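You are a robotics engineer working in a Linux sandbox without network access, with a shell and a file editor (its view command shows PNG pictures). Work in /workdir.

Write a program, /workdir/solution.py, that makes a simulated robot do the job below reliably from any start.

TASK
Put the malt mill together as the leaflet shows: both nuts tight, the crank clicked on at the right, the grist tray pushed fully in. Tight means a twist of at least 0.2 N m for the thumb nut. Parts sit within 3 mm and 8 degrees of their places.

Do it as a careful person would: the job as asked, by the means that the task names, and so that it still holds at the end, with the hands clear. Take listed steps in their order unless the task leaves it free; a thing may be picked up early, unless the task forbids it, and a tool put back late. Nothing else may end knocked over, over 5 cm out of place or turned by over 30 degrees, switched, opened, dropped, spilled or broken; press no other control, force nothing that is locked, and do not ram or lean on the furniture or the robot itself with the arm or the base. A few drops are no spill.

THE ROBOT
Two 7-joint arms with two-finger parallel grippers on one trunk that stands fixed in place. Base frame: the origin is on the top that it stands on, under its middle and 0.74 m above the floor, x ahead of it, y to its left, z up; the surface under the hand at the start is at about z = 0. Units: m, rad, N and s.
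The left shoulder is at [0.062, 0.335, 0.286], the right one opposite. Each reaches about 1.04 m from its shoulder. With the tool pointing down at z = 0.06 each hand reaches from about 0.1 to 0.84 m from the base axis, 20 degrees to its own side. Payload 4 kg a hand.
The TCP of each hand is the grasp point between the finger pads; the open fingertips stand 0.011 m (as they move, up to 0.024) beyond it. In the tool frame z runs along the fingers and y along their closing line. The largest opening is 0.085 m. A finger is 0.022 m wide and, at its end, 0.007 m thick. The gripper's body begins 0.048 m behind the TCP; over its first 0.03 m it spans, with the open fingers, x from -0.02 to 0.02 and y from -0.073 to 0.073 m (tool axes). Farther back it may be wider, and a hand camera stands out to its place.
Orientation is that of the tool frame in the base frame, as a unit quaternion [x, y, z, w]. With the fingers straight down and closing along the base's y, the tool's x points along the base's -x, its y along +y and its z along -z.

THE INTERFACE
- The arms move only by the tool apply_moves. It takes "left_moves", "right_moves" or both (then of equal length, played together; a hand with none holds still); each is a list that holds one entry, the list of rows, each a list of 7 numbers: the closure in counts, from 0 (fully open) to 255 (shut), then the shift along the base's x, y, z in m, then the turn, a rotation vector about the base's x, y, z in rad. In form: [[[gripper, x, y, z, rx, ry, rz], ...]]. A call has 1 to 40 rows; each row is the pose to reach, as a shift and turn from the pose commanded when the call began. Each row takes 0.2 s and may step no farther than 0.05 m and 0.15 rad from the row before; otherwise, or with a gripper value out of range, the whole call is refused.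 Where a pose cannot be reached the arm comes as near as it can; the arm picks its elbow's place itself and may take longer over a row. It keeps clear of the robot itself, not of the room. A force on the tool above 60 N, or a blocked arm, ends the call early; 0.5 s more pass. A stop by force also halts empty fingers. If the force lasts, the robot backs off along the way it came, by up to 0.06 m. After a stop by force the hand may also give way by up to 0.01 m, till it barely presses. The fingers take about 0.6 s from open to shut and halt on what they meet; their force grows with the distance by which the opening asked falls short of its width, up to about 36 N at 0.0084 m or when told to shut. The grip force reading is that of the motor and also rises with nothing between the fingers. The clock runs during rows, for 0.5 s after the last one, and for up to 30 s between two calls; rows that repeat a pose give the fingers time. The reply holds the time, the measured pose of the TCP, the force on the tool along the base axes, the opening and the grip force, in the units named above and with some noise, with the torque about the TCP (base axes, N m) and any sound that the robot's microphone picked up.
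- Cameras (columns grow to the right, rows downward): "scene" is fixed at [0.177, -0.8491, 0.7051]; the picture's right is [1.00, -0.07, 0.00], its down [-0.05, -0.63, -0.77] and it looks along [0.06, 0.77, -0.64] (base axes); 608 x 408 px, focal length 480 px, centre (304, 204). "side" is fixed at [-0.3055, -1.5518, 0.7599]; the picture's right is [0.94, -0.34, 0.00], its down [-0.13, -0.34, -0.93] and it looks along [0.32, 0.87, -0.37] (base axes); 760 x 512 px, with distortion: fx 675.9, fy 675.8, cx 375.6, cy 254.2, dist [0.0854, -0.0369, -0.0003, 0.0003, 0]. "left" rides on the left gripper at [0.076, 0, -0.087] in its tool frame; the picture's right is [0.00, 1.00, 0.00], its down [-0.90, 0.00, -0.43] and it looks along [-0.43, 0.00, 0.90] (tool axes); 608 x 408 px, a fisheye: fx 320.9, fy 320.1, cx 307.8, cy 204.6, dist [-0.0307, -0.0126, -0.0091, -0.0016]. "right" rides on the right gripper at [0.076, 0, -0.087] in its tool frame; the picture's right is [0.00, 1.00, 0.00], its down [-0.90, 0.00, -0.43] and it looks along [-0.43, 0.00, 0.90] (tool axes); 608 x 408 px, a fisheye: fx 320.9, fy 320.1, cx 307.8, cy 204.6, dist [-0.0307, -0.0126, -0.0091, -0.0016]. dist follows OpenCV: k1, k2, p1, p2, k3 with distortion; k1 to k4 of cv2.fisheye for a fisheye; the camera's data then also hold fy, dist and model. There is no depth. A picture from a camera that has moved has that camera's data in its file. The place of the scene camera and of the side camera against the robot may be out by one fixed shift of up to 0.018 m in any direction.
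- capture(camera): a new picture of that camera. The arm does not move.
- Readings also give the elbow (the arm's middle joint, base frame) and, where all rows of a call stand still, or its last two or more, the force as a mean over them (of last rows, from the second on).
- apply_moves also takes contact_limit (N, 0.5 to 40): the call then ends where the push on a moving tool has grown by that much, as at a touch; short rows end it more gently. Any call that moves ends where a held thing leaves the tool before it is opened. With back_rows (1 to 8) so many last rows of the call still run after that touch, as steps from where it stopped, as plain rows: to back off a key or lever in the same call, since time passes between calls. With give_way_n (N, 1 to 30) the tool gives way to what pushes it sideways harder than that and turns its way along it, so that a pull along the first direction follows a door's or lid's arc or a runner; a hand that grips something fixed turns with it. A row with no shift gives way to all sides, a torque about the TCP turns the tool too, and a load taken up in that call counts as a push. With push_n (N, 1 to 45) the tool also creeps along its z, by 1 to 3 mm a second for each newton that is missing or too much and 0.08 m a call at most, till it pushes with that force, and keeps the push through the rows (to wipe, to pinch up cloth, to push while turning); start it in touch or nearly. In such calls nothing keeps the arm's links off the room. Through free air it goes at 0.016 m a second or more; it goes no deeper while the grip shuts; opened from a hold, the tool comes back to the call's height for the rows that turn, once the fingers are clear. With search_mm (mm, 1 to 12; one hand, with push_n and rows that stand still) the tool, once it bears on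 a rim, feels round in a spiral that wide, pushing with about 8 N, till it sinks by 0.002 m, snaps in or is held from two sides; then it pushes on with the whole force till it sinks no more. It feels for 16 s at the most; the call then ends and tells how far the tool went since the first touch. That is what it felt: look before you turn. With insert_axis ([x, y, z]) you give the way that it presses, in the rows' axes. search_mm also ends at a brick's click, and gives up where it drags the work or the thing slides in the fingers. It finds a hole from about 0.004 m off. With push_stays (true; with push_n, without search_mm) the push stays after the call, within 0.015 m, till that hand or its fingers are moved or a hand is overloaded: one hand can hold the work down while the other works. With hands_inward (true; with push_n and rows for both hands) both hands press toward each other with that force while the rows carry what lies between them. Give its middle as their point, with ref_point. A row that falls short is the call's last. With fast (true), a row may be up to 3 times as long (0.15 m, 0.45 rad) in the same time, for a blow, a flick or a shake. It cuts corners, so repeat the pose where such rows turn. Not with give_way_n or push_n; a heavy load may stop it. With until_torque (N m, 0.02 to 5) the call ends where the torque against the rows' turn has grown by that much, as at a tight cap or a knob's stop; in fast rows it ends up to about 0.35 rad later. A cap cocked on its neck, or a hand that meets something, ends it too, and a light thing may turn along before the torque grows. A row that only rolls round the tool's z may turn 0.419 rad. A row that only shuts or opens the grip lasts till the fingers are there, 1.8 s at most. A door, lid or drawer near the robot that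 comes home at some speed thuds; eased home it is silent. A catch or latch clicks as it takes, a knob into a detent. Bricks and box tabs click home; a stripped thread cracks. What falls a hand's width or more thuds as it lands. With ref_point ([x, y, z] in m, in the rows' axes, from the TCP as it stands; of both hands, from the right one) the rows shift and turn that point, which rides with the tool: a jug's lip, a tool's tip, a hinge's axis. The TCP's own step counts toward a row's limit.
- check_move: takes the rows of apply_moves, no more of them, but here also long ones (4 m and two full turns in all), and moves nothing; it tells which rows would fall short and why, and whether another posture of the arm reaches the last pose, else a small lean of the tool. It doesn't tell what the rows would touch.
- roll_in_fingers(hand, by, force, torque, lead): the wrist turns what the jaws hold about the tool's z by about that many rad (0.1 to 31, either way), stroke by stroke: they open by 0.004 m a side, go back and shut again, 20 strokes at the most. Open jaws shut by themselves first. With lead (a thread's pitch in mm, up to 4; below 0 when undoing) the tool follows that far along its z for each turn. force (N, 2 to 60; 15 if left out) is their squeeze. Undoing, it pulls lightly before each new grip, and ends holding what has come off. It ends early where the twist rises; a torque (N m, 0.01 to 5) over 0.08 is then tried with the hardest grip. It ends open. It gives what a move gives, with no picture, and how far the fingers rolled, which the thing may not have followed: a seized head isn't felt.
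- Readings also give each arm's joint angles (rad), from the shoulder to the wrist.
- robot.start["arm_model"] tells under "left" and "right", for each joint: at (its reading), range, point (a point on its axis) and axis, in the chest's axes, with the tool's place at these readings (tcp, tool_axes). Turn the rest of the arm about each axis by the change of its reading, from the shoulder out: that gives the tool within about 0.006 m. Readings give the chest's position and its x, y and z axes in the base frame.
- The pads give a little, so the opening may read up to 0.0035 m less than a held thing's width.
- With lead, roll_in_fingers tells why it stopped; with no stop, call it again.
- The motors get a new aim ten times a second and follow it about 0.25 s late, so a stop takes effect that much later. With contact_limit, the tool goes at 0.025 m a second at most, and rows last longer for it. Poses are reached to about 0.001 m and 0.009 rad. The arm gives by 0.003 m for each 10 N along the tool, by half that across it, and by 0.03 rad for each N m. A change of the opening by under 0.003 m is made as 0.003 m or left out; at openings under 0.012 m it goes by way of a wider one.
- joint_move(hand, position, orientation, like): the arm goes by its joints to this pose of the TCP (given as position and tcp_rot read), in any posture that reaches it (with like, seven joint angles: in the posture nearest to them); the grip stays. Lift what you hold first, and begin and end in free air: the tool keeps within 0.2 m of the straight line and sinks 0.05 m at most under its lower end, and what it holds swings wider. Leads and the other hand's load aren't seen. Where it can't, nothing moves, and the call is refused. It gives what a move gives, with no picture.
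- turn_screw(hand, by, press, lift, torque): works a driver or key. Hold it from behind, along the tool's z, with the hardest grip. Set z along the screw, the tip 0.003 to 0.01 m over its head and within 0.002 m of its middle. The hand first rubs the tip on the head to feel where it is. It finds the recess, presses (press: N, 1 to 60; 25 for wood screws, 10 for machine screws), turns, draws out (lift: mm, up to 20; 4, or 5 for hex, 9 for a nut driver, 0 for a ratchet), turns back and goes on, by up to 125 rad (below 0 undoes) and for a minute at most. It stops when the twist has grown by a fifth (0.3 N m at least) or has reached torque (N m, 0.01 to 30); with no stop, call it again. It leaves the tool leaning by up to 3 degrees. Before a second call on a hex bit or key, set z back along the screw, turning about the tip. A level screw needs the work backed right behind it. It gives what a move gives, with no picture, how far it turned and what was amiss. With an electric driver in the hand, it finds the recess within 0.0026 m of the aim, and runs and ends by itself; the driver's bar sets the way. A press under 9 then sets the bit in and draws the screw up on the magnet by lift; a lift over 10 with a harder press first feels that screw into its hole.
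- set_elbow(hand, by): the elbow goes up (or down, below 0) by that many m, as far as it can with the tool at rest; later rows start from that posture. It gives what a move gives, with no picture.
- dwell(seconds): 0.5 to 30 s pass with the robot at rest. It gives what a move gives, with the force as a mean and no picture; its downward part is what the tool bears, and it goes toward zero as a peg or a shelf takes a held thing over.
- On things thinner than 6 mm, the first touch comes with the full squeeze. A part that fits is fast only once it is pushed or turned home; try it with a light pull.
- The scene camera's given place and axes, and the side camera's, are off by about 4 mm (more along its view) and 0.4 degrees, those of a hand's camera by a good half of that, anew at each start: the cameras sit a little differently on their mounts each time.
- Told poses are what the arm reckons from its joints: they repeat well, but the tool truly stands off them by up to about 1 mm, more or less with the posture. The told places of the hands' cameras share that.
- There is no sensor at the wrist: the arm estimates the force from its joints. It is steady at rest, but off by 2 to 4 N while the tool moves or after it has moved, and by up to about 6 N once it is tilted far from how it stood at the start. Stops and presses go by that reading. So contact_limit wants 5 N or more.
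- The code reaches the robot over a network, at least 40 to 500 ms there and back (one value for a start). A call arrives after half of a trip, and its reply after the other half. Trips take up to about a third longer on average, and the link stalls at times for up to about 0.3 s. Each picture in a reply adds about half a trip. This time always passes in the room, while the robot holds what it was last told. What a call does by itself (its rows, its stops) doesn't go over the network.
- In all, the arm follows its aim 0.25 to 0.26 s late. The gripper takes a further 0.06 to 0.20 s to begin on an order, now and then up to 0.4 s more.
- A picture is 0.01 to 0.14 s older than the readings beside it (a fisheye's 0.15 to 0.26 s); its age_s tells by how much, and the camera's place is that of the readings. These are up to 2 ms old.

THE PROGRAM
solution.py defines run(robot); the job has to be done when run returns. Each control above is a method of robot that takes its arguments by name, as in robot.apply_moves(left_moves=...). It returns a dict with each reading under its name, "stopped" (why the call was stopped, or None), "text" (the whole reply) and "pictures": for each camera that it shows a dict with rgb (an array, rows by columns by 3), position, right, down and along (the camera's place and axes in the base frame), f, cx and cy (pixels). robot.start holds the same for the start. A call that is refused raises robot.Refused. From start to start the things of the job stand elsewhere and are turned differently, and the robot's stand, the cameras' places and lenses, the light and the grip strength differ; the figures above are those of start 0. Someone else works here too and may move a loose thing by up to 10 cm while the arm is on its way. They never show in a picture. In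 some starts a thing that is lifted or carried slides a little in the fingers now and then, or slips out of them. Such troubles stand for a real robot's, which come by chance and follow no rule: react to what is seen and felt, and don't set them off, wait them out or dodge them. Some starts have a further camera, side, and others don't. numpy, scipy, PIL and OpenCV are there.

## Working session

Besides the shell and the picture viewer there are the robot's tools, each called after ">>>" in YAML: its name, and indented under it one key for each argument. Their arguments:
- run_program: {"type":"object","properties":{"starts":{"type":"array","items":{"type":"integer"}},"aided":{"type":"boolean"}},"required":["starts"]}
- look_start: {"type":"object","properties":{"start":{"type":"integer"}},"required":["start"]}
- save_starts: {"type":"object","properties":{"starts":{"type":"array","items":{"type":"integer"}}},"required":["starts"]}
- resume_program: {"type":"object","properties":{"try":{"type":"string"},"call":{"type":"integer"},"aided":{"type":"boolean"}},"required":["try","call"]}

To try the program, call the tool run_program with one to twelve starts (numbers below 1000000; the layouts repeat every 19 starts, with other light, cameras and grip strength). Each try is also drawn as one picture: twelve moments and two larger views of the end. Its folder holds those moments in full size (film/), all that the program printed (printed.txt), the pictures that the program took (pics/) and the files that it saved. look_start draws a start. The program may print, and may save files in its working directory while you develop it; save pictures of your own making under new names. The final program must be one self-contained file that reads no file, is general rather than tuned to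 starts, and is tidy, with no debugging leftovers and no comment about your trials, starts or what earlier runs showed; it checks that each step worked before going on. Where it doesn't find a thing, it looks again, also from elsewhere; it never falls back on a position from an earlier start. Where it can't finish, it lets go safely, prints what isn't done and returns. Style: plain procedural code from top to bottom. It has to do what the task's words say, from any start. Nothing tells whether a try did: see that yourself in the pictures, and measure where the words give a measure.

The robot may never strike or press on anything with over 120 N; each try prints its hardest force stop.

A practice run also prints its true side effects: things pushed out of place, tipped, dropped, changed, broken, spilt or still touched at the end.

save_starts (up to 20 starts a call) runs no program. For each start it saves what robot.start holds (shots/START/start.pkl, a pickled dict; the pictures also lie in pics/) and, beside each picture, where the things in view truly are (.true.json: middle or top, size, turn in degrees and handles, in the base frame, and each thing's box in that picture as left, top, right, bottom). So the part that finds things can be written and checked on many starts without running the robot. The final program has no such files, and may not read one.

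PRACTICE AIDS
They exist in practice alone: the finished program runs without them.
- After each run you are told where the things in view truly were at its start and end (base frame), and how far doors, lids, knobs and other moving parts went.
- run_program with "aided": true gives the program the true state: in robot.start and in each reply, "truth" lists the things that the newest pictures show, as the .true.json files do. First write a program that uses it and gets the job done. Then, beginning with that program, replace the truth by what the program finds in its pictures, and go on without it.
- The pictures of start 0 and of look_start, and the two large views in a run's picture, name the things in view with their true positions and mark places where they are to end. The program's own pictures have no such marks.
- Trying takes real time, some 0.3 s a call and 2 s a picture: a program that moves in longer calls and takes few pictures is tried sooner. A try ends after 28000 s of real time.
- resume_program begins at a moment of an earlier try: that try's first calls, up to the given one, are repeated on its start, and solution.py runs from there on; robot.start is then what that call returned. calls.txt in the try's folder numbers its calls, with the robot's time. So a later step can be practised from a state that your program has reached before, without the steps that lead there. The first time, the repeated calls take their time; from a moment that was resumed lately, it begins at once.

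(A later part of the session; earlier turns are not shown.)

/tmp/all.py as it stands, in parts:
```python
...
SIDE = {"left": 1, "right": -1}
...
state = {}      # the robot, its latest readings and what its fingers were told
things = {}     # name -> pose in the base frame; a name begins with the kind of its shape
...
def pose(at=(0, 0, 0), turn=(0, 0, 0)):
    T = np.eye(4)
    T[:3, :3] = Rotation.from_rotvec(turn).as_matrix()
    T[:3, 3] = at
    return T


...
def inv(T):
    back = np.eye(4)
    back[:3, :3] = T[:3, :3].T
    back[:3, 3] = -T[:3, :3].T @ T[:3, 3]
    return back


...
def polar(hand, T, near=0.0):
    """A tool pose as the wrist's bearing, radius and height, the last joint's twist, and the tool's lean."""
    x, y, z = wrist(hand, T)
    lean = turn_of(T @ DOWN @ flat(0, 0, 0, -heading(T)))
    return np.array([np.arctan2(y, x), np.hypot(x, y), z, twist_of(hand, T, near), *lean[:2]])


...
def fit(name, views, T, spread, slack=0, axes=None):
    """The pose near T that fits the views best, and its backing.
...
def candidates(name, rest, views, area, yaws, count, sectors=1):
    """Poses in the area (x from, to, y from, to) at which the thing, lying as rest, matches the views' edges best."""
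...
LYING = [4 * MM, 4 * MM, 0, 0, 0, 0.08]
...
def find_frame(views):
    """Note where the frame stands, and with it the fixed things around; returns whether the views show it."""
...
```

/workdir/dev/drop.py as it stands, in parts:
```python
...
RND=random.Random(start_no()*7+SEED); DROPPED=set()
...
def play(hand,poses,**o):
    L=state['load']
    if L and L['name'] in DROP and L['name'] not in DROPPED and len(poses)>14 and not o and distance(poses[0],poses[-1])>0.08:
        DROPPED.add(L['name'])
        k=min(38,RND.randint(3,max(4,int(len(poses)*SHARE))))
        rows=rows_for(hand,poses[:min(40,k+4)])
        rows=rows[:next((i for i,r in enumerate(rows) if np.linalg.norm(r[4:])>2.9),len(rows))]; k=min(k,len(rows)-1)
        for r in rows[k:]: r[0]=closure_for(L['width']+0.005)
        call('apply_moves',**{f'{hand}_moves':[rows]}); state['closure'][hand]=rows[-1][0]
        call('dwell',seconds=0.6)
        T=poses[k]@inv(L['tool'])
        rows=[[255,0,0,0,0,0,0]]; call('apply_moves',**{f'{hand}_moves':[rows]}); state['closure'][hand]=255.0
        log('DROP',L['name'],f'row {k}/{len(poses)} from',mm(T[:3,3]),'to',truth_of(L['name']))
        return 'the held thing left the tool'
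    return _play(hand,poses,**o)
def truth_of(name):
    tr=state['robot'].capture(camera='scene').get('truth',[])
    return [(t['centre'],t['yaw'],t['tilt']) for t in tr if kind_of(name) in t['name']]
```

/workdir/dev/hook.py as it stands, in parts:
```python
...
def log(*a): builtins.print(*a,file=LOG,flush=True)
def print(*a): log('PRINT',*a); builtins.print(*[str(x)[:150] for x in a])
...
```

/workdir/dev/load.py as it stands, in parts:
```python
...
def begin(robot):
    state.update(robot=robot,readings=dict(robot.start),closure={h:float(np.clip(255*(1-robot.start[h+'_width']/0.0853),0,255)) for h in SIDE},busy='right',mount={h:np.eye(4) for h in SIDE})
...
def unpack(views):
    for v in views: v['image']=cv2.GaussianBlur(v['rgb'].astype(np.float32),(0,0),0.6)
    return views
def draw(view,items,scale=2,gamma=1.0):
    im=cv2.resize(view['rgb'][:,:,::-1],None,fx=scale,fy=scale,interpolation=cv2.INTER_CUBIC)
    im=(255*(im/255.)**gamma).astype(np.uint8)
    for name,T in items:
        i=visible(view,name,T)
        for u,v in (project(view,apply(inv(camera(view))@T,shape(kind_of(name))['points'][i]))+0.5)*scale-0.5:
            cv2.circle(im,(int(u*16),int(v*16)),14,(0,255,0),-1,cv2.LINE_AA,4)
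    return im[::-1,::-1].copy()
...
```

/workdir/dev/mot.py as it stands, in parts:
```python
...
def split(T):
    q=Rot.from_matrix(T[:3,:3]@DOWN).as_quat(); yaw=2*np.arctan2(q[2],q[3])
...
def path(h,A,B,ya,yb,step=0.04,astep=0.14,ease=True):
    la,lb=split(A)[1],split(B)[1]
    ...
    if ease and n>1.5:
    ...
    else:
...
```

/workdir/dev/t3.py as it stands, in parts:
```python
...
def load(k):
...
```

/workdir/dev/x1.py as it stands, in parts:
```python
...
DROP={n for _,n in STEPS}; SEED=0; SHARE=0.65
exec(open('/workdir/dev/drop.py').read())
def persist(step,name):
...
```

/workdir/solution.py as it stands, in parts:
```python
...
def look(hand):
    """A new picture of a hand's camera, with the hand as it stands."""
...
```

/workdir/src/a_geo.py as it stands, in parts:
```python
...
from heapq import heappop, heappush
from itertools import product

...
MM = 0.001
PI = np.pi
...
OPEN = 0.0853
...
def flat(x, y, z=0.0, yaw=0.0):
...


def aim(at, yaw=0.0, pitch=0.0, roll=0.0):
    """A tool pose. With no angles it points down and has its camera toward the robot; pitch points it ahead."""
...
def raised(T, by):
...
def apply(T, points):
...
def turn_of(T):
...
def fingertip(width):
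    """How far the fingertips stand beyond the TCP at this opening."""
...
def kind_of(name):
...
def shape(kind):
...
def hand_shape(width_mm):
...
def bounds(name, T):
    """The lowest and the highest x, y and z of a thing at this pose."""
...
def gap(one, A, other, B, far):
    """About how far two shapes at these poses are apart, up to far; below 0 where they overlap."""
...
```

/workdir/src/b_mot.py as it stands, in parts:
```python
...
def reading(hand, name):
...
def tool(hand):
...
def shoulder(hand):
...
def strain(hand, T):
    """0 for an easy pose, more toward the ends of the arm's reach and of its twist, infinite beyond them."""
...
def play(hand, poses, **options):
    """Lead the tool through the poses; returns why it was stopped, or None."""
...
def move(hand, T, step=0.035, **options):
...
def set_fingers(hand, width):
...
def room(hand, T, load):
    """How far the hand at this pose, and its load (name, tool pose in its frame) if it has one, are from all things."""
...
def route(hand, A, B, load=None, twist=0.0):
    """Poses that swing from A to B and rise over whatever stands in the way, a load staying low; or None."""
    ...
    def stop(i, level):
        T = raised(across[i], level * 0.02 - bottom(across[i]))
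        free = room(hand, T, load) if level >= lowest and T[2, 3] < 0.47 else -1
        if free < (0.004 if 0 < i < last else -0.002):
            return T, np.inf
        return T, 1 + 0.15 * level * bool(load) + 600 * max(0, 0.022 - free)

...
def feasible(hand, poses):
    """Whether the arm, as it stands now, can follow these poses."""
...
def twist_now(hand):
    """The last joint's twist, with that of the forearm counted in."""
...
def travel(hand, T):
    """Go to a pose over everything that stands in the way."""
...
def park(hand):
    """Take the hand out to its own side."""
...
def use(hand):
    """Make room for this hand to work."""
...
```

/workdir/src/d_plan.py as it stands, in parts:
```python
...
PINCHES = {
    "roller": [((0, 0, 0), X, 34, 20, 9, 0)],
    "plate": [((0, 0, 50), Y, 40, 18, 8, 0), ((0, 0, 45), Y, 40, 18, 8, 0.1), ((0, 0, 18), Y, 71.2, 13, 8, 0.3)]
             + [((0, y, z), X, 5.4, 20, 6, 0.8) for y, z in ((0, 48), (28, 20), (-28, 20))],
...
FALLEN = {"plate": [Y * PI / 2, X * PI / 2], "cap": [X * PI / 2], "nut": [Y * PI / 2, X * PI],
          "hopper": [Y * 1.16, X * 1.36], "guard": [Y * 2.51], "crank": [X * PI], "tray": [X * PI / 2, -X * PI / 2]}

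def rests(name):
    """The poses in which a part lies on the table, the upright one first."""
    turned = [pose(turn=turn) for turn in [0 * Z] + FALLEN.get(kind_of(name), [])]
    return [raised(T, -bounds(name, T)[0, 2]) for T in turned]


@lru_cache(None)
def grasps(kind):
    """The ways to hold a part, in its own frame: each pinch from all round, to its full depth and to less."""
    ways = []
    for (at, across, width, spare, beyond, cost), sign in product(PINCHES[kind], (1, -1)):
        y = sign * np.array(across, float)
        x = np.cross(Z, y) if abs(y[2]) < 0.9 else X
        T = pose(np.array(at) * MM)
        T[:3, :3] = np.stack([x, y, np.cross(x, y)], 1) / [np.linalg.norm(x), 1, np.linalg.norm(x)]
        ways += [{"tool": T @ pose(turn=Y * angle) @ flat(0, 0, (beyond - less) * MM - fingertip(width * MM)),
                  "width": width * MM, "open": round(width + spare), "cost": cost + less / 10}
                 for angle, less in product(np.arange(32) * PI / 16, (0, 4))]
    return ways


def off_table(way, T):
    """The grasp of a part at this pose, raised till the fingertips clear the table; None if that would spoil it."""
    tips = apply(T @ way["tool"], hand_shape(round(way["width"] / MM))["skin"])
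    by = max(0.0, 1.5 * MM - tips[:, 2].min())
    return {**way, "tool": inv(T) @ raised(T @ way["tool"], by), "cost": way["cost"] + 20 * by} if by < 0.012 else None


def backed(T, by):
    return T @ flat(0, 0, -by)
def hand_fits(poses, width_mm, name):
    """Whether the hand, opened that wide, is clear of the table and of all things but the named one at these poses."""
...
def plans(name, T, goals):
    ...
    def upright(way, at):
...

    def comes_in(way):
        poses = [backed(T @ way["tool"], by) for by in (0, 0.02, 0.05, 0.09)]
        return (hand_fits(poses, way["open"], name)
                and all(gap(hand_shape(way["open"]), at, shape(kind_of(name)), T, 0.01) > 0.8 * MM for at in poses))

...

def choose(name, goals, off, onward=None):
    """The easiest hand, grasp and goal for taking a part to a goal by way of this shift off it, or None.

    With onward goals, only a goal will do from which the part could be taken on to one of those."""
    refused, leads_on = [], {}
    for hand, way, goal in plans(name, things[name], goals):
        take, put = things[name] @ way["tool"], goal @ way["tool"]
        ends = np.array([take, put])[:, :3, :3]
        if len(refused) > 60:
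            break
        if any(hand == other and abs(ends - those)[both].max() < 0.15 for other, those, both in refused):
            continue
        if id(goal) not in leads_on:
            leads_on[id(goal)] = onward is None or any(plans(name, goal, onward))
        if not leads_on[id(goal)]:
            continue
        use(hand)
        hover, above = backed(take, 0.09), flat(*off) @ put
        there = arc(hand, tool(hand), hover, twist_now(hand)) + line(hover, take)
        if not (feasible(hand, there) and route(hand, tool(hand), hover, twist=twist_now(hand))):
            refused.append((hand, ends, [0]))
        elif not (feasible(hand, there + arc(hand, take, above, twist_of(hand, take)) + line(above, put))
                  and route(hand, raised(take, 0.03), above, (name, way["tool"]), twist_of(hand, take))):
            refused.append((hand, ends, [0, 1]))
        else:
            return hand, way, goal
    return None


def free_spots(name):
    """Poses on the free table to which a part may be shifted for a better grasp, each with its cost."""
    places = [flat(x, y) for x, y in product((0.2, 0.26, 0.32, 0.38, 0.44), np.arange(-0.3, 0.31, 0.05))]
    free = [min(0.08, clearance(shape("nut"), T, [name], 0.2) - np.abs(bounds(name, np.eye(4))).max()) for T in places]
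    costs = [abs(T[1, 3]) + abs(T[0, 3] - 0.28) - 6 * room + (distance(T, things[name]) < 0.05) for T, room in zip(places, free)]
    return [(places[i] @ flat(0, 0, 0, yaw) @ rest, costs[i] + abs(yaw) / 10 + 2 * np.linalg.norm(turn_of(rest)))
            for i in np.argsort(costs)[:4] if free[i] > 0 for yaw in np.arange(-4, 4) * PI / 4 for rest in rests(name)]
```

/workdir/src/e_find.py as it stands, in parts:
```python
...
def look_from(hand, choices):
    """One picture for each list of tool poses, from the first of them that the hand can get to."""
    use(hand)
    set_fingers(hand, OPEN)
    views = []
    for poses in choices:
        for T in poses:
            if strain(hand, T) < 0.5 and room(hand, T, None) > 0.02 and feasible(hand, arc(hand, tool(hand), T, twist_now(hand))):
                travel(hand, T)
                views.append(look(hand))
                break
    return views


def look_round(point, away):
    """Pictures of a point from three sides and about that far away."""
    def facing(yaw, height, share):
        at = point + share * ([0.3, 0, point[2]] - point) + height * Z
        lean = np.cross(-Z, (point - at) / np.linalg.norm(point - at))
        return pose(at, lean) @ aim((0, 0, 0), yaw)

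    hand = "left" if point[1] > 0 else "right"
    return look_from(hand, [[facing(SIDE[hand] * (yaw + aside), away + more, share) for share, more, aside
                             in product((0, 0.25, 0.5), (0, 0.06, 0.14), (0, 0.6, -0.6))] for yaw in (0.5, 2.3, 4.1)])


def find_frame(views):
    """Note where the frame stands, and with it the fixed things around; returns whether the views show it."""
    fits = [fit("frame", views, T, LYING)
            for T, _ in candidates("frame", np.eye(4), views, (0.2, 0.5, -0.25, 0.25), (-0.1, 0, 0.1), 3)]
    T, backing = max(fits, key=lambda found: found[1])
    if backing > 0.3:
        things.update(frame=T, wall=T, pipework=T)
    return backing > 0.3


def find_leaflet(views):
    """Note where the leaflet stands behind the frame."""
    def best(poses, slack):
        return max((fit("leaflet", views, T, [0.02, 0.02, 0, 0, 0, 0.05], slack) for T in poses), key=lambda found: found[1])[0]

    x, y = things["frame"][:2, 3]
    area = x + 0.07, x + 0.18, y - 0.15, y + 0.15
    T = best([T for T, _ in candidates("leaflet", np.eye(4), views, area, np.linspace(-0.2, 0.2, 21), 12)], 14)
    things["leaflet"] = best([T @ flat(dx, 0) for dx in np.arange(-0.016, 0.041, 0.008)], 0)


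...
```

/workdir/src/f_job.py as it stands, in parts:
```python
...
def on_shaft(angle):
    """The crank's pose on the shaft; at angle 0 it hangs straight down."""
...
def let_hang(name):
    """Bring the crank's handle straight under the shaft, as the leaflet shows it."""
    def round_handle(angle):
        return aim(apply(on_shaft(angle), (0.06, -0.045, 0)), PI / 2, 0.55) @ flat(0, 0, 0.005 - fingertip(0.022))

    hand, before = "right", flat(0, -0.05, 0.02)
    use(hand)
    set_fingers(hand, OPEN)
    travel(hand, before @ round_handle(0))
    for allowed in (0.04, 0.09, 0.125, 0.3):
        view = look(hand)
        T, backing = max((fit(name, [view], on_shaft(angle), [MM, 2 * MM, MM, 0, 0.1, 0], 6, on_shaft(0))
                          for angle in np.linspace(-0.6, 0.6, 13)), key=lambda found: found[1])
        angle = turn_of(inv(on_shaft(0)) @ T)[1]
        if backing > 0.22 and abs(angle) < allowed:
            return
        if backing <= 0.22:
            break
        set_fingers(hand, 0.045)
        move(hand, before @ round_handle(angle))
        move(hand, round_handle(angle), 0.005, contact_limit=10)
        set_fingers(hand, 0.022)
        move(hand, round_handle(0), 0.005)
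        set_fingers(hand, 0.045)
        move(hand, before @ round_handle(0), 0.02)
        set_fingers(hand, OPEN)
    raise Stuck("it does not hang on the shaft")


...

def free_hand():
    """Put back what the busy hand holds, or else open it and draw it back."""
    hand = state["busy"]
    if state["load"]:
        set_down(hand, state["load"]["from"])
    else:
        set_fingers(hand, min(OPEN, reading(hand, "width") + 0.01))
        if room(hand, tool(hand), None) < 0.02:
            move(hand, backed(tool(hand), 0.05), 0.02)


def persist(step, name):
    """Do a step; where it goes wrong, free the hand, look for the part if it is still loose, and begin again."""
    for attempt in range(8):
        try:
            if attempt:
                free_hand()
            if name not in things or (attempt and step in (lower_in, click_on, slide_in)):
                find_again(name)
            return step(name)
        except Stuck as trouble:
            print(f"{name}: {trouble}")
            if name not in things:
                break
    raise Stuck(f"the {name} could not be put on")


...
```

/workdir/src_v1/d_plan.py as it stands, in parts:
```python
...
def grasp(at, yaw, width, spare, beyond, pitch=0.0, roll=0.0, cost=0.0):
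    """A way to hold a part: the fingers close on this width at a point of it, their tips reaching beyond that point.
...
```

```bash
cd /workdir; ls runs/023_start102/pics | head -50; cat runs/023_start102/pics/$(ls runs/023_start102/pics | grep json | tail -1); head -20 runs/023_start102/calls.txt | cut -c1-200; cat dev/show.py; cat dev/mont.py
```

```text
000_left.json
000_left.png
000_right.json
000_right.png
000_scene.json
000_scene.png
000_side.json
000_side.png
011_left.json
011_left.png
015_left.json
015_left.png
018_left.json
018_left.png
026_right.json
026_right.png
030_right.json
030_right.png
033_right.json
033_right.png
041_left.json
041_left.png
045_left.json
045_left.png
048_left.json
048_left.png
056_right.json
056_right.png
060_right.json
060_right.png
063_right.json
063_right.png
071_left.json
071_left.png
074_left.json
074_left.png
078_left.json
078_left.png
086_right.json
086_right.png
089_right.json
089_right.png
093_right.json
093_right.png
{"position": [0.2909, 0.0643, 0.4473], "right": [1.0, -0.0024, 0.0009], "down": [-0.0026, -0.904, 0.4275], "along": [-0.0002, -0.4275, -0.9041], "f": 320.9, "cx": 307.8, "cy": 204.6, "fy": 320.1, "dist": [-0.0307, -0.0126, -0.0091, -0.0016], "model": "fisheye", "age_s": 0.215}1 1.0 s apply_moves
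2 3.1 s apply_moves
3 8.4 s apply_moves
4 10.9 s apply_moves
5 12.5 s joint_move
6 19.1 s joint_move
7 19.4 s check_move
8 20.9 s apply_moves
9 21.1 s capture
10 21.4 s check_move
11 24.5 s apply_moves
12 24.6 s capture
13 24.9 s check_move
14 28.2 s apply_moves
15 28.4 s capture
16 35.4 s apply_moves
17 37.6 s joint_move
18 41.7 s joint_move
19 41.9 s check_move
20 43.3 s apply_moves
# usage: show.py run ids...   draws the fits logged for these views
exec(open('/workdir/dev/load.py').read())
import sys
def views_of(run):
    V,S=pickle.load(open(f'/workdir/runs/{run}/views.pkl','rb'))
    for v in V: v['rgb']=cv2.imdecode(v['rgb'],1)
    return unpack(V)
def restore(v): things.clear(); things.update(v['things']); state['mount']=v['mount']
if __name__=='__main__':
    ims=[]
    for a in sys.argv[1:]:
        if '_' in a: V=views_of(a); continue
        v=V[int(a)]; restore(v); im=draw(v,[(n,U) for n,T,U,b in v['fits']],2,0.8)
        cv2.putText(im,a+' '+' '.join(f'{n} {b:.2f}' for n,T,U,b in v['fits']),(120,30),0,0.9,(0,255,255),2); ims.append(im[:,108:-108])
    while len(ims)%2 and len(ims)>1: ims.append(ims[0]*0)
    im=ims[0] if len(ims)==1 else np.vstack([np.hstack(ims[i:i+2]) for i in range(0,len(ims),2)])
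    cv2.imwrite('/workdir/pics/v.png',im)
import cv2,numpy as np,pickle,sys
def mont(ims,cols,name,labels=None):
    ims=[m.copy() for m in ims]
    if labels:
        for m,l in zip(ims,labels): cv2.putText(m,str(l),(5,18),cv2.FONT_HERSHEY_SIMPLEX,0.6,(0,255,255),2)
    while len(ims)%cols: ims.append(np.zeros_like(ims[0]))
    cv2.imwrite(name,np.vstack([np.hstack(ims[i:i+cols]) for i in range(0,len(ims),cols)]))
if __name__=='__main__':
    sh=pickle.load(open(sys.argv[1],'rb'))
    idx=eval(sys.argv[2]); cols=int(sys.argv[3]); sc=float(sys.argv[4]) if len(sys.argv)>4 else 1
    idx=[i for i in idx if i<len(sh)]
    ims=[cv2.resize(sh[i][2]['rgb'][::-1,::-1,::-1],None,fx=sc,fy=sc,interpolation=cv2.INTER_CUBIC) for i in idx]
    mont(ims,cols,sys.argv[5] if len(sys.argv)>5 else 'pics/m.png',[f'{i} {sh[i][0]}' for i in idx])
```

```bash
cd /workdir; cat >> dev/show.py <<'E'
E
python3 - <<'E'
p='dev/load.py'; s=open(p).read()
s+='''
def pic_views(run):
    import json,os
    out=[]
    for f in sorted(glob.glob(f'/workdir/runs/{run}/pics/*.json')):
        n,h=os.path.basename(f)[:-5].split('_')[:2]
        if h not in SIDE or int(n)==0 or 'true' in f: continue
        v=json.load(open(f)); v['rgb']=cv2.imread(f[:-5]+'.png')[:,:,::-1].copy()
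        axes=Rotation.from_matrix(np.stack([v['right'],v['down'],v['along']],1)); told=pose(v['position'],axes.as_rotvec())
        cam=np.eye(4); cam[:3,:3]=Rotation.from_matrix(np.stack([[0,1,0],[-0.904,0,-0.4275],[-0.4275,0,0.904]],1)).as_matrix(); cam[:3,3]=(0.076,0,-0.087)
        v.update(hand=h,told=told,tool=told@inv(cam),width=85,id=int(n)); out.append(v)
    return unpack(out)
'''
open(p,'w').write(s)
E
cat > dev/t17.py <<'E'
exec(open('/workdir/dev/load.py').read())
import sys
ims=[]
for run in sys.argv[1:]:
    V=pic_views(run)[:6]; things.clear(); things['trunk']=np.eye(4); state['mount']={h:np.eye(4) for h in SIDE}
    c=candidates("frame", np.eye(4), V, (0.2, 0.5, -0.25, 0.25), (-0.1, 0, 0.1), 3)
    fits=[fit('frame',V,T,LYING) for T,_ in c]
    print(run,[(np.round(T[:2,3],3).tolist(),round(float(s),2),round(b,2)) for (_,s),(T,b) in zip(c,fits)],[round(fit('frame',[v],fits[0][0],LYING,4)[1],2) for v in V])
    ims+=[draw(V[i],[('frame',fits[0][0])],1) for i in (1,4)]
cv2.imwrite('/workdir/pics/v.png',np.vstack([np.hstack(ims[i:i+2]) for i in range(0,min(4,len(ims)),2)]))
E
python3 dev/t17.py 023_start102 023_start103 023_start10{0,1,4,5,6,7,8,9} 023_start11{0,1}
```

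```text
023_start102 [([0.347, 0.024], 0.34, 0.3), ([0.347, 0.041], 0.18, 0.17), ([0.36, 0.02], 0.18, 0.17)] [0.0, 0.5, 0.46, 0.0, 0.51, 0.44]
023_start103 [([0.296, 0.02], 0.29, 0.24), ([0.298, 0.039], 0.21, 0.12), ([0.295, -0.001], 0.2, 0.16)] [0.0, 0.55, 0.48, 0.0, 0.58, 0.51]
023_start100 [([0.398, 0.069], 0.38, 0.38), ([0.398, 0.086], 0.22, 0.17), ([0.41, 0.069], 0.18, 0.19)] [0.0, 0.51, 0.5, 0.0, 0.6, 0.6]
023_start101 [([0.398, 0.021], 0.41, 0.5), ([0.397, 0.038], 0.23, 0.21), ([0.397, 0.003], 0.19, 0.2)] [0.0, 0.56, 0.58, 0.0, 0.52, 0.55]
023_start104 [([0.396, -0.03], 0.38, 0.4), ([0.395, -0.013], 0.25, 0.18), ([0.395, -0.048], 0.19, 0.18)] [0.0, 0.53, 0.5, 0.0, 0.49, 0.52]
023_start105 [([0.345, -0.077], 0.36, 0.29), ([0.357, -0.08], 0.23, 0.16), ([0.494, -0.18], 0.16, 0.16)] [0.0, 0.68, 0.51, 0.0, 0.46, 0.48]
023_start106 [([0.396, -0.03], 0.34, 0.34), ([0.396, -0.015], 0.23, 0.15), ([0.408, -0.033], 0.19, 0.21)] [0.0, 0.57, 0.58, 0.0, 0.54, 0.56]
023_start107 [([0.348, 0.019], 0.39, 0.41), ([0.348, 0.036], 0.21, 0.21), ([0.348, 0.001], 0.17, 0.2)] [0.0, 0.54, 0.52, 0.0, 0.51, 0.54]
023_start108 [([0.396, -0.031], 0.4, 0.37), ([0.397, -0.012], 0.27, 0.17), ([0.386, -0.03], 0.19, 0.18)] [0.0, 0.53, 0.6, 0.0, 0.54, 0.59]
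023_start109 [([0.396, 0.071], 0.37, 0.37), ([0.385, 0.067], 0.21, 0.17), ([0.396, 0.088], 0.18, 0.16)] [0.0, 0.48, 0.54, 0.0, 0.62, 0.65]
023_start110 [([0.401, 0.068], 0.37, 0.42), ([0.369, 0.068], 0.19, 0.18), ([0.387, 0.068], 0.18, 0.23)] [0.0, 0.53, 0.57, 0.0, 0.42, 0.57]
023_start111 [([0.397, -0.028], 0.37, 0.37), ([0.398, -0.015], 0.25, 0.18), ([0.411, -0.03], 0.18, 0.16)] [0.0, 0.54, 0.58, 0.0, 0.57, 0.61]
```

View /workdir/pics/v.png

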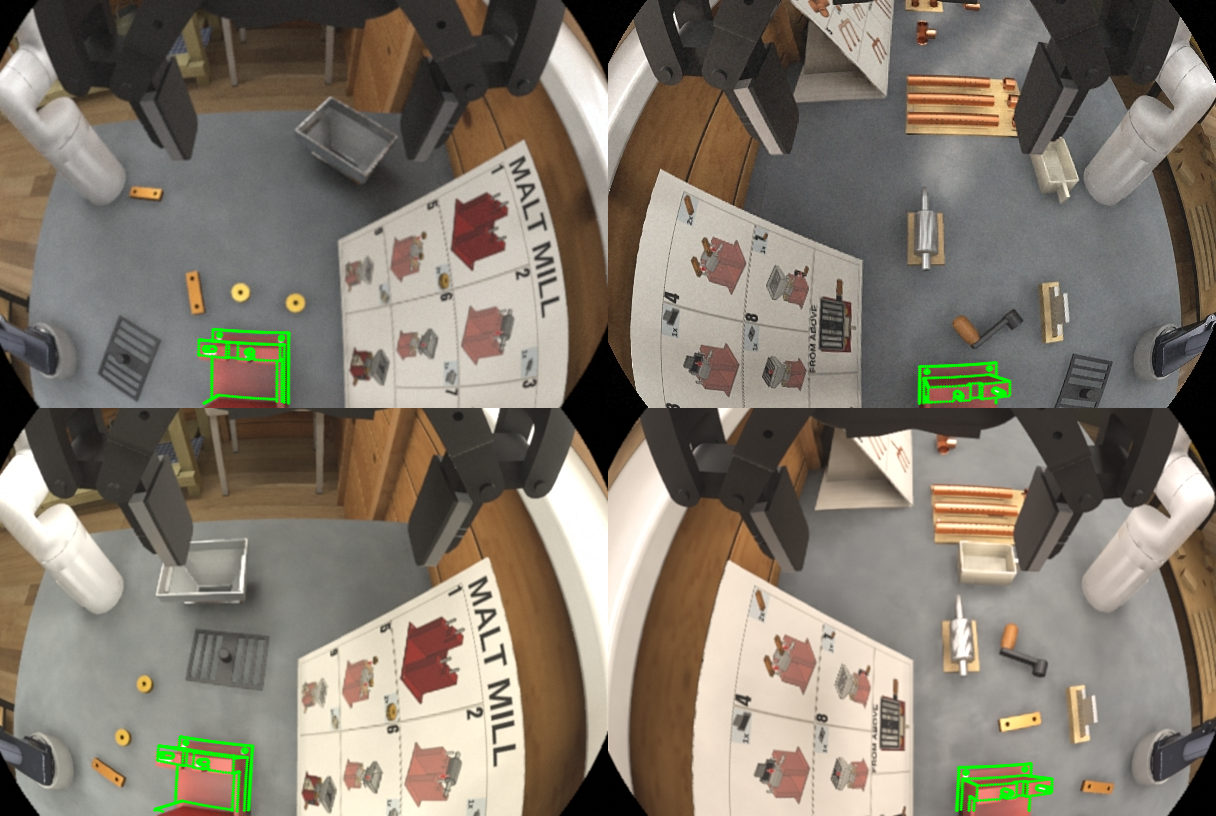

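```bash
cd /workdir; tail -32 runs/023_start110/calls.txt | tr '\n' ';'; ls runs/023_start110/pics | tail -8; python3 - <<'E'
exec(open('/workdir/dev/load.py').read())
for v in pic_views('023_start110')[-4:]: print(v['id'],v['hand'],v['tool'][:3,3],v['tool'][:3,2],polar(v['hand'],v['tool']))
E
```

```text
192 428.8 s apply_moves;193 431.8 s joint_move;194 432.1 s check_move;195 433.6 s check_move;196 444.0 s apply_moves;197 446.2 s apply_moves;198 446.6 s capture;199 448.4 s apply_moves;200 450.3 s apply_moves;201 453.4 s apply_moves;202 455.3 s apply_moves;203 456.9 s apply_moves;204 458.3 s apply_moves;205 460.5 s apply_moves;206 470.4 s apply_moves;207 472.7 s apply_moves;208 474.2 s joint_move;209 474.6 s check_move;210 480.8 s apply_moves;211 483.5 s apply_moves;212 484.1 s capture;213 484.7 s check_move;214 490.5 s apply_moves;215 491.0 s capture;216 491.6 s check_move;217 496.5 s apply_moves;218 496.9 s capture;219 499.1 s check_move;220 499.5 s check_move;221 505.6 s apply_moves;222 511.6 s apply_moves;223 517.8 s joint_move;236_right.json
236_right.png
252_left.json
252_left.png
255_left.json
255_left.png
258_left.json
258_left.png
236 right [0.173  0.2523 0.1165] [ 0.0017  0.0013 -1.    ] [ 1.3848  0.5972  0.1405 -2.4368  0.0013 -0.0017]
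252 left [0.1747 0.2518 0.4199] [ 0.0053 -0.0013 -1.    ] [-0.6407  0.1385  0.4439  2.5984 -0.0013 -0.0053]
255 left [0.1733 0.2511 0.4198] [-0.0035  0.0024 -1.    ] [-0.6455  0.1406  0.4438  0.2031  0.0024  0.0035]
258 left [0.2048 0.188  0.2809] [-0.107   0.2147 -0.9708] [-0.8815  0.2767  0.2958 -1.8444  0.2168  0.1081]
```

View /workdir/runs/023_start110/film.png

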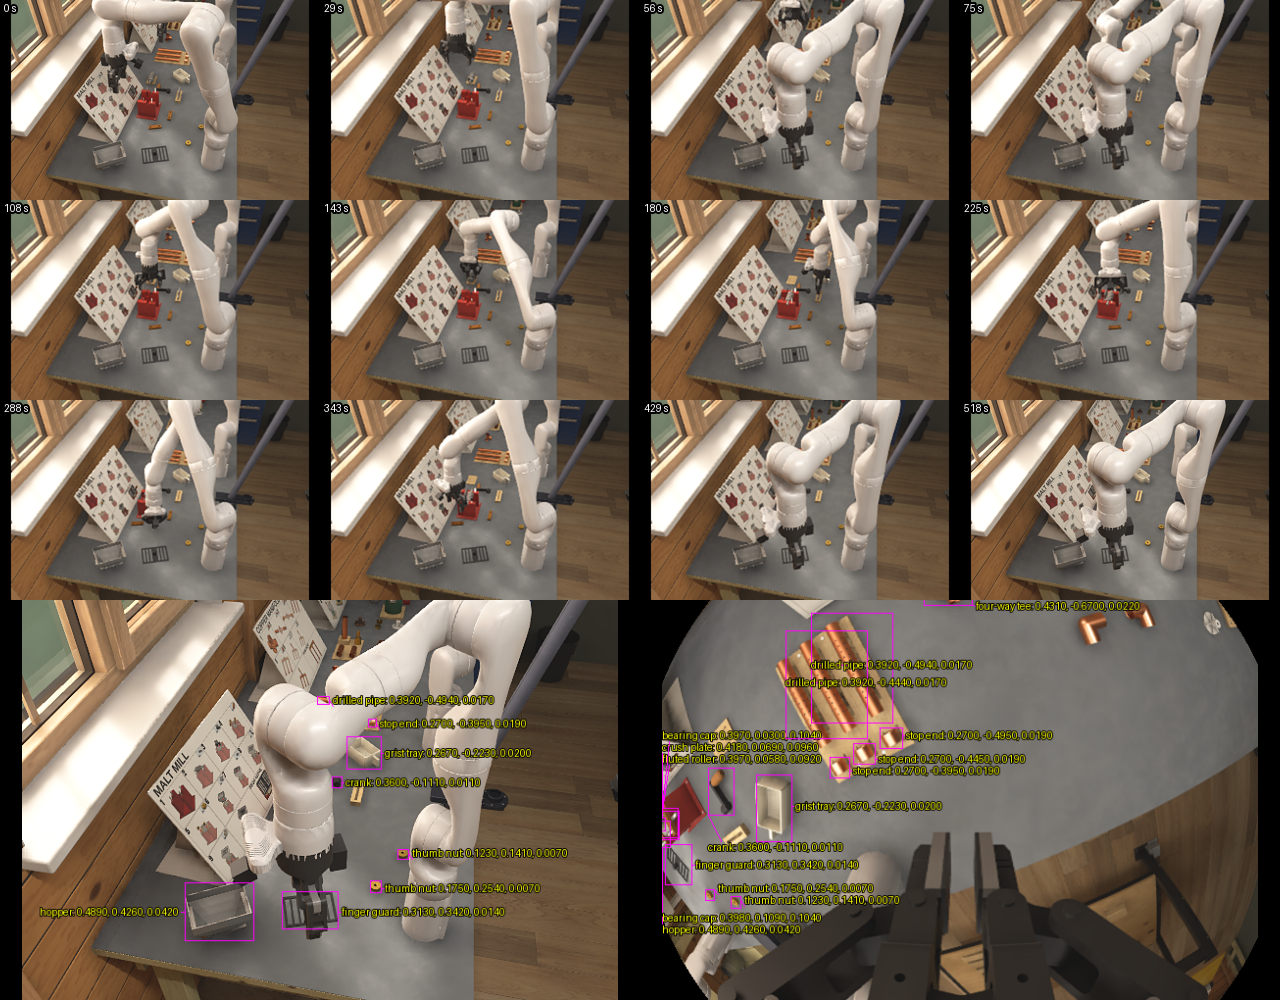

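```bash
cd /workdir; python3 - <<'E'
p='src/e_find.py'; s=open(p).read()
old=s[s.index('    fits = [fit("frame", views, T, LYING)'):s.index('def find_leaflet')]
new='''    def backing(T):
        return sorted(fit("frame", [view], T, LYING, 4)[1] for view in views)[-2]

    T = max((fit("frame", views, T, LYING)[0] for T, _ in
             candidates("frame", np.eye(4), views, (0.2, 0.5, -0.25, 0.25), (-0.1, 0, 0.1), 3)), key=backing)
    if backing(T) > 0.33:
        things.update(frame=T, wall=T, pipework=T)
    return "frame" in things


'''
s=s.replace(old,new)
old=s[s.index('    for poses in choices:'):s.index('def look_round')]
new='''    for poses in choices:
        for T in poses:
            way = strain(hand, T) < 0.5 and room(hand, T, None) > 0.02 and route(hand, tool(hand), T, twist=twist_now(hand))
            if way and feasible(hand, way):
                play(hand, way + [T])
                views.append(look(hand))
                break
    return views


'''
s=s.replace(old,new)
s=s.replace('''    hand = "left" if point[1] > 0 else "right"
''','''    hand = min(SIDE, key=lambda hand: abs(np.hypot(*(point - shoulder(hand))[:2]) - 0.42) - 0.06 * (hand == state["busy"]))
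''')
open(p,'w').write(s)

p='src/b_mot.py'; s=open(p).read()
s=s.replace('''        if free < (0.004 if 0 < i < last else -0.002):
''','''        if free < (0.004 if 0 < i < last else -0.002) and not (i == 0 and begin < level < begin + 6):
''')
open(p,'w').write(s)

p='src/d_plan.py'; s=open(p).read()
s=s.replace('''    "roller": [((0, 0, 0), X, 34, 20, 9, 0)],
''','''    "roller": [((0, y, 0), (np.cos(a), 0, np.sin(a)), 34, 20, 9, abs(a) + abs(y) / 40) for y in (0, 20, -20) for a in (0, 0.4, -0.4)]
              + [((0, y, 0), X, 12, 20, 6, 2) for y in (42, -43)],
''')
old=s[s.index('        ways += [{"tool"'):s.index('    return ways')]
new='''        ways += [{"tool": T @ pose(turn=Y * angle) @ flat(0, 0, (beyond - less) * MM - fingertip(width * MM)),
                  "width": width * MM, "open": round(width + gape), "cost": cost + less / 10 + (gape < spare)}
                 for angle, less, gape in product(np.arange(32) * PI / 16, (0, 4), (spare, 7))]
'''
s=s.replace(old,new)
s=s.replace('"""The ways to hold a part, in its own frame: each pinch from all round, to its full depth and to less."""','"""The ways to hold a part, in its own frame: each pinch from all round, also less deep and with less gape."""')
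old=s[s.index('    def comes_in(way):'):s.index('def choose')]
new='''    @lru_cache(None)
    def comes_in(i):
        poses, width = [backed(T @ ways[i]["tool"], by) for by in (0, 0.02, 0.05, 0.09)], ways[i]["open"]
        return (all(gap(hand_shape(width), at, shape(kind_of(name)), T, 0.01) > 0.8 * MM for at in poses)
                and hand_fits(poses, width, name))

    ways, options = list(filter(None, (off_table(way, T) for way in grasps(kind_of(name)) if upright(way, T)))), []
    for (i, way), hand in product(enumerate(ways), SIDE):
        take = T @ way["tool"]
        cost = way["cost"] + strain(hand, take) + strain(hand, backed(take, 0.09)) + 0.05 * (hand != state["busy"])
        for goal, extra in goals:
            if cost < np.inf and upright(way, goal):
                put = goal @ way["tool"]
                lean = np.arccos(min(1, -max(take[2, 2], put[2, 2])))
                options.append((cost + extra + lean + strain(hand, put), i, hand, goal))
    options.sort(key=lambda option: option[0])
    for _, i, hand, goal in islice((option for option in options if option[0] < np.inf and comes_in(option[1])), 3000):
        put = goal @ ways[i]["tool"]
        if hand_fits([backed(put, by) for by in (0, 0.02, 0.06)], round(ways[i]["width"] / MM) + 4, name):
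            yield hand, ways[i], goal


'''
s=s.replace(old,new)
old=s[s.index('    return [(places[i] @ flat(0, 0, 0, yaw) @ rest'):]
new='''    lying = [(rest, 2 * np.linalg.norm(turn_of(rest))) for rest in rests(name)] + [(on_table(name, 0.7 * Y), 4)]
    return [(places[i] @ flat(0, 0, 0, yaw) @ rest, costs[i] + abs(yaw) / 10 + cost)
            for i in np.argsort(costs)[:4] if free[i] > 0 for yaw in np.arange(-4, 4) * PI / 4 for rest, cost in lying]
'''
s=s.replace(old,new)
old=s[s.index('def rests(name):'):s.index('@lru_cache(None)\ndef grasps')]
new='''def on_table(name, turn):
    return raised(pose(turn=turn), -bounds(name, pose(turn=turn))[0, 2])


def rests(name):
    """The poses in which a part lies on the table, the upright one first."""
    return [on_table(name, turn) for turn in [0 * Z] + FALLEN.get(kind_of(name), [])]


'''
s=s.replace(old,new)
s=s.replace('"""Poses on the free table to which a part may be shifted for a better grasp, each with its cost."""','"""Poses on the free table, each with its cost, where a part may be put or left to tip upright for a better grasp."""')
open(p,'w').write(s)
p='src/a_geo.py'; s=open(p).read()
s=s.replace('from itertools import product','from itertools import islice, product')
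open(p,'w').write(s)

p='src/f_job.py'; s=open(p).read()
s=s.replace('''                free_hand()
            if name not in things or''','''                free_hand()
            if attempt > 1:
                park(state["busy"])
            if name not in things or''')
s=s.replace('''            if name not in things:
                break
''','')
open(p,'w').write(s)
E
cat > dev/x2.py <<'E'
exec(open('/workdir/dev/load.py').read())
def run(robot):
    V,S=pickle.load(open('/workdir/runs/022_start38/views.pkl','rb'))
    step,name,th,st=[s for s in S.values() if s[0]=='let_hang'][0]
    begin(robot); things.update(th); state.update(st)
    def round_handle(angle):
        return aim(apply(on_shaft(angle), (0.06, -0.045, 0)), PI / 2, 0.55) @ flat(0, 0, 0.005 - fingertip(0.022))
    def measure():
        view=look(hand)
        T, backing = max((fit(name, [view], on_shaft(angle), [MM, 2 * MM, MM, 0, 0.1, 0], 6, on_shaft(0)) for angle in np.linspace(-0.6, 0.6, 13)), key=lambda found: found[1])
        return turn_of(inv(on_shaft(0)) @ T)[1]
    def tr():
        t=robot.capture(camera='scene')['truth']; return [(x['centre'][0],x['centre'][2]) for x in t if 'crank' in x['name'] or 'roller' in x['name']]
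    hand, before = "right", flat(0, -0.05, 0.02)
    use(hand); set_fingers(hand, OPEN); travel(hand, before @ round_handle(0))
    a=measure(); print('start',round(np.degrees(a),1),tr())
    for w,tg in ((22,0),(22,-2),(22,-4),(22,0),(22,2),(22,4),(0,0),(0,-2),(0,-4),(0,0),(0,2),(0,-12),(0,-20),(0,0)):
        set_fingers(hand, 0.045); move(hand, before @ round_handle(a)); move(hand, round_handle(a), 0.005, contact_limit=10)
        set_fingers(hand, w*MM); move(hand, round_handle(np.radians(tg)), 0.005); held=tr(); F=reading(hand,'force'); W=reading(hand,'width'); x=tool(hand)[0,3]
        set_fingers(hand, 0.045); op=tr(); move(hand, before @ round_handle(0), 0.02); set_fingers(hand, OPEN)
        a=measure(); print(w,tg,'->',round(np.degrees(a),1),'x',round(x,4),'held',held,F,W,'open',op,flush=True)
E
echo "exec(open('/workdir/dev/x2.py').read())" > solution.py; grep -n " 701\.[0-9] s" runs/022_start38/calls.txt
```

```text
322:322 701.6 s apply_moves
323:323 701.6 s capture
```

>>> resume_program:
  try: "022_start38"
  call: 322
  aided: true

```text
start 38: the program ran to its end; ended at 887 s after 158 calls; force stops 0; side effects: none; picture: runs/024_start38/film.png
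truly, at the start (base frame, m): fluted roller middle [0.446, -0.291, 0.023], turned 180.0 degrees; crush plate middle [0.265, -0.16, 0.032], turned -90.0 degrees; bearing cap middle [0.197, -0.031, 0.006], turned -168.0 degrees; bearing cap middle [0.251, 0.018, 0.006], turned 22.0 degrees; hopper middle [0.47, 0.31, 0.042], turned 47.0 degrees; finger guard middle [0.159, 0.21, 0.014], turned -167.0 degrees; grist tray middle [0.298, -0.414, 0.02], turned -94.0 degrees; thumb nut middle [0.271, 0.09, 0.007], turned 48.0 degrees; thumb nut middle [0.381, 0.106, 0.007], turned 142.0 degrees; crank middle [0.431, -0.155, 0.011], turned 18.0 degrees; leaflet middle [0.593, 0.008, 0.133], turned -89.0 degrees
truly, at the end (base frame, m): fluted roller middle [0.397, -0.04, 0.092], turned 180.0 degrees; crush plate middle [0.418, -0.03, 0.096], turned 90.0 degrees; bearing cap middle [0.397, -0.07, 0.104], turned 90.0 degrees; bearing cap middle [0.397, 0.01, 0.104], turned -90.0 degrees; hopper middle [0.418, -0.03, 0.152], turned -90.0 degrees; finger guard middle [0.418, -0.03, 0.188], turned 90.0 degrees; grist tray middle [0.298, -0.414, 0.02], turned -94.0 degrees; thumb nut middle [0.376, -0.07, 0.117], turned 27.0 degrees; thumb nut middle [0.376, 0.01, 0.117], turned 126.0 degrees; crank middle [0.4, -0.117, 0.062], turned 0.0 degrees; leaflet middle [0.593, 0.008, 0.133], turned -89.0 degrees; drilled pipe middle [0.392, -0.494, 0.017], turned -90.0 degrees; stop end middle [0.27, -0.495, 0.019], turned -90.0 degrees; drilled pipe middle [0.392, -0.544, 0.017], turned -90.0 degrees; stop end middle [0.27, -0.545, 0.019], turned -90.0 degrees; drilled pipe middle [0.392, -0.594, 0.017], turned -90.0 degrees
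start 11.5 [(0.397, 0.092), (0.391, 0.062)]
22 0 -> -1.0 x 0.3974 held [(0.397, 0.092), (0.397, 0.062)] [0.0, -0.5, -1.6] 0.0225 open [(0.397, 0.092), (0.397, 0.062)]
22 -2 -> -2.9 x 0.4001 held [(0.397, 0.092), (0.398, 0.062)] [1.4, -1.4, 0.1] 0.0225 open [(0.397, 0.092), (0.398, 0.062)]
22 -4 -> -6.1 x 0.4022 held [(0.397, 0.092), (0.399, 0.062)] [0.1, -1.0, -0.1] 0.0225 open [(0.397, 0.092), (0.4, 0.062)]
22 0 -> -7.6 x 0.3981 held [(0.397, 0.092), (0.398, 0.062)] [-0.1, -2.1, -2.2] 0.0225 open [(0.397, 0.092), (0.401, 0.062)]
22 2 -> 1.2 x 0.396 held [(0.397, 0.092), (0.397, 0.062)] [1.6, -1.0, -1.5] 0.0225 open [(0.397, 0.092), (0.397, 0.062)]
22 4 -> 4.1 x 0.3932 held [(0.397, 0.092), (0.395, 0.062)] [1.6, -1.2, -0.8] 0.0225 open [(0.397, 0.092), (0.395, 0.062)]
0 0 -> 2.8 x 0.3945 held [(0.397, 0.092), (0.396, 0.062)] [-5.1, -4.2, -0.8] 0.0221 open [(0.397, 0.092), (0.396, 0.062)]
0 -2 -> 1.8 x 0.3956 held [(0.397, 0.092), (0.397, 0.062)] [-6.1, -2.7, -1.2] 0.0221 open [(0.397, 0.092), (0.397, 0.062)]
0 -4 -> 0.0 x 0.3975 held [(0.397, 0.092), (0.397, 0.062)] [-7.8, -2.1, -2.3] 0.0221 open [(0.397, 0.092), (0.398, 0.062)]
0 0 -> -2.5 x 0.398 held [(0.397, 0.092), (0.397, 0.062)] [2.4, -3.1, -2.4] 0.0221 open [(0.397, 0.092), (0.398, 0.062)]
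0 2 -> -3.3 x 0.3995 held [(0.397, 0.092), (0.398, 0.062)] [6.5, 0.9, -2.2] 0.0221 open [(0.397, 0.092), (0.398, 0.062)]
0 -12 -> -8.7 x 0.4067 held [(0.397, 0.092), (0.402, 0.062)] [-5.4, 0.4, -1.8] 0.0216 open [(0.397, 0.092), (0.402, 0.062)]
0 -20 -> -11.5 x 0.4133 held [(0.397, 0.092), (0.405, 0.063)] [-9.2, -2.3, -4.3] 0.0216 open [(0.397, 0.092), (0.403, 0.062)]
0 0 -> -6.8 x 0.4034 held [(0.397, 0.092), (0.4, 0.062)] [12.5, 0.3, -1.4] 0.0216 open [(0.397, 0.092), (0.4, 0.062)]
```

```bash
cd /workdir; python3 - <<'E'
p='src/f_job.py'; s=open(p).read()
s=s.replace('''    hand, before = "right", flat(0, -0.05, 0.02)
''','''    hand, before, lead = "right", flat(0, -0.05, 0.02), 0.0
''')
s=s.replace('for allowed in (0.04, 0.09, 0.125, 0.3):','for allowed in (0.045, 0.045, 0.06, 0.06, 0.09, 0.13, 0.3):')
s=s.replace('''        if backing > 0.22 and abs(angle) < allowed:
            return
        if backing <= 0.22:
            break
''','''        if backing < 0.22:
            break
        if abs(angle) < allowed:
            return
        lead = np.clip(lead - np.copysign(0.035, angle), -0.1, 0.1)
''')
s=s.replace('''        move(hand, round_handle(0), 0.005)
''','''        move(hand, round_handle(lead), 0.005)
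''')
open(p,'w').write(s)
E
python3 - <<'E'
exec(open('/workdir/dev/load.py').read())
for run in '023_start102 023_start103 023_start105 023_start110'.split():
    V=pic_views(run)[:6]; things.clear(); things['trunk']=np.eye(4); state['mount']={h:np.eye(4) for h in SIDE}
    print(run,find_frame(V),things['frame'][:2,3],[round(sorted(fit("frame", [view], fit('frame',V,T,LYING)[0], LYING, 4)[1] for view in V)[-2],2) for T,_ in candidates("frame", np.eye(4), V, (0.2, 0.5, -0.25, 0.25), (-0.1, 0, 0.1), 5)])
E
timeout 500 python3 dev/t16.py roller guard "nut 1"
```

```text
023_start102 True [0.347  0.0244] [0.5, 0.22, 0.25, 0.25, 0.17]
023_start103 True [0.2957 0.0202] [0.55, 0.28, 0.24, 0.19, 0.26]
023_start105 True [ 0.3566 -0.0804] [0.51, 0.51, 0.24, 0.2, 0.22]
023_start110 True [0.4013 0.0684] [0.57, 0.22, 0.43, 0.27, 0.27]
roller 0 0.4 : r w34 c0.0 lean0 -> seat 2s
roller 0 2.2 : r w34 c0.0 lean0 -> seat 2s
roller 0 4.0 : r w34 c0.0 lean0 -> seat 2s
nut 1 0 0.4 : r w25 c0.0 lean0 -> seat 2s
nut 1 0 2.2 : r w25 c0.0 lean0 -> seat 2s
nut 1 0 4.0 : r w25 c0.0 lean0 -> seat 2s
nut 1 90 0.4 : l w25 c0.0 lean45 -> seat 1s
nut 1 90 2.2 : r w25 c0.0 lean0 -> down 90 | r w25 c0.0 lean34 -> seat 4s
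nut 1 90 4.0 : l w25 c0.0 lean45 -> seat 2s
nut 1 180 0.4 : r w25 c0.1 lean0 -> down 180 | r w25 c0.1 lean0 -> down 180 | r w25 c0.1 lean45 -> down 90 | r w25 c0.0 lean45 -> seat 43s
nut 1 180 2.2 : r w25 c0.1 lean45 -> down 90 | r w25 c0.0 lean45 -> seat 4s
nut 1 180 4.0 : l w25 c0.1 lean45 -> down 90 | l w25 c0.0 lean45 -> seat 3s
guard 0 0.4 : r w16 c0.0 lean0 -> seat 2s
guard 0 2.2 : r w16 c0.0 lean0 -> seat 2s
guard 0 4.0 : r w16 c0.0 lean0 -> seat 2s
guard 144 0.4 : l w3 c1.5 lean55 -> down 40 | l w16 c0.0 lean23 -> seat 6s
guard 144 2.2 : r w3 c1.5 lean55 -> down 40 | l w16 c0.0 lean23 -> seat 5s
guard 144 4.0 : l w3 c1.5 lean54 -> down 40 | r w16 c0.0 lean18 -> seat 6s
```

```bash
cd /workdir; python3 - <<'E'
p='src/e_find.py'; s=open(p).read()
old=s[s.index('    def backing(T):'):s.index('def find_leaflet')]
new='''    fits = [fit("frame", views, T, LYING)
            for T, _ in candidates("frame", np.eye(4), views, (0.2, 0.5, -0.25, 0.25), (-0.1, 0, 0.1), 3)]
    T = max(fits, key=lambda found: found[1])[0]
    if sum(fit("frame", [view], T, LYING, 4)[1] > 0.35 for view in views) >= 2:
        things.update(frame=T, wall=T, pipework=T)
    return "frame" in things


'''
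s=s.replace(old,new)
open(p,'w').write(s)
p='dev/drop.py'; s=open(p).read()
s=s.replace("k=min(38,RND.randint(3,max(4,int(len(poses)*SHARE))))","k=RND.randint(3,min(20,len(poses)-2))")
s=s.replace("len(poses)>14 and","len(poses)>8 and")
s+='''
STEPS=[s for s in STEPS if s[0].__name__ not in('tighten','let_hang')]
_persist=persist
def persist(step,name):
    try: _persist(step,name)
    except Stuck as e:
        print('FAILED',name,truth_of(name))
        try: free_hand()
        except Stuck: pass
builtins_print=builtins.print
def print(*a):
    log('PRINT',*a)
    if 'slipped' not in str(a[0]): builtins_print(*[str(x)[:110] for x in a])
'''
open(p,'w').write(s)
E
cat > solution.py <<'E'
exec(open('/workdir/dev/hook.py').read())
DROP={'roller','plate','cap 1','cap 2','nut 1','nut 2','hopper','guard','crank','tray'}; SEED=1
exec(open('/workdir/dev/drop.py').read())
E
```

```text
(no output)
```

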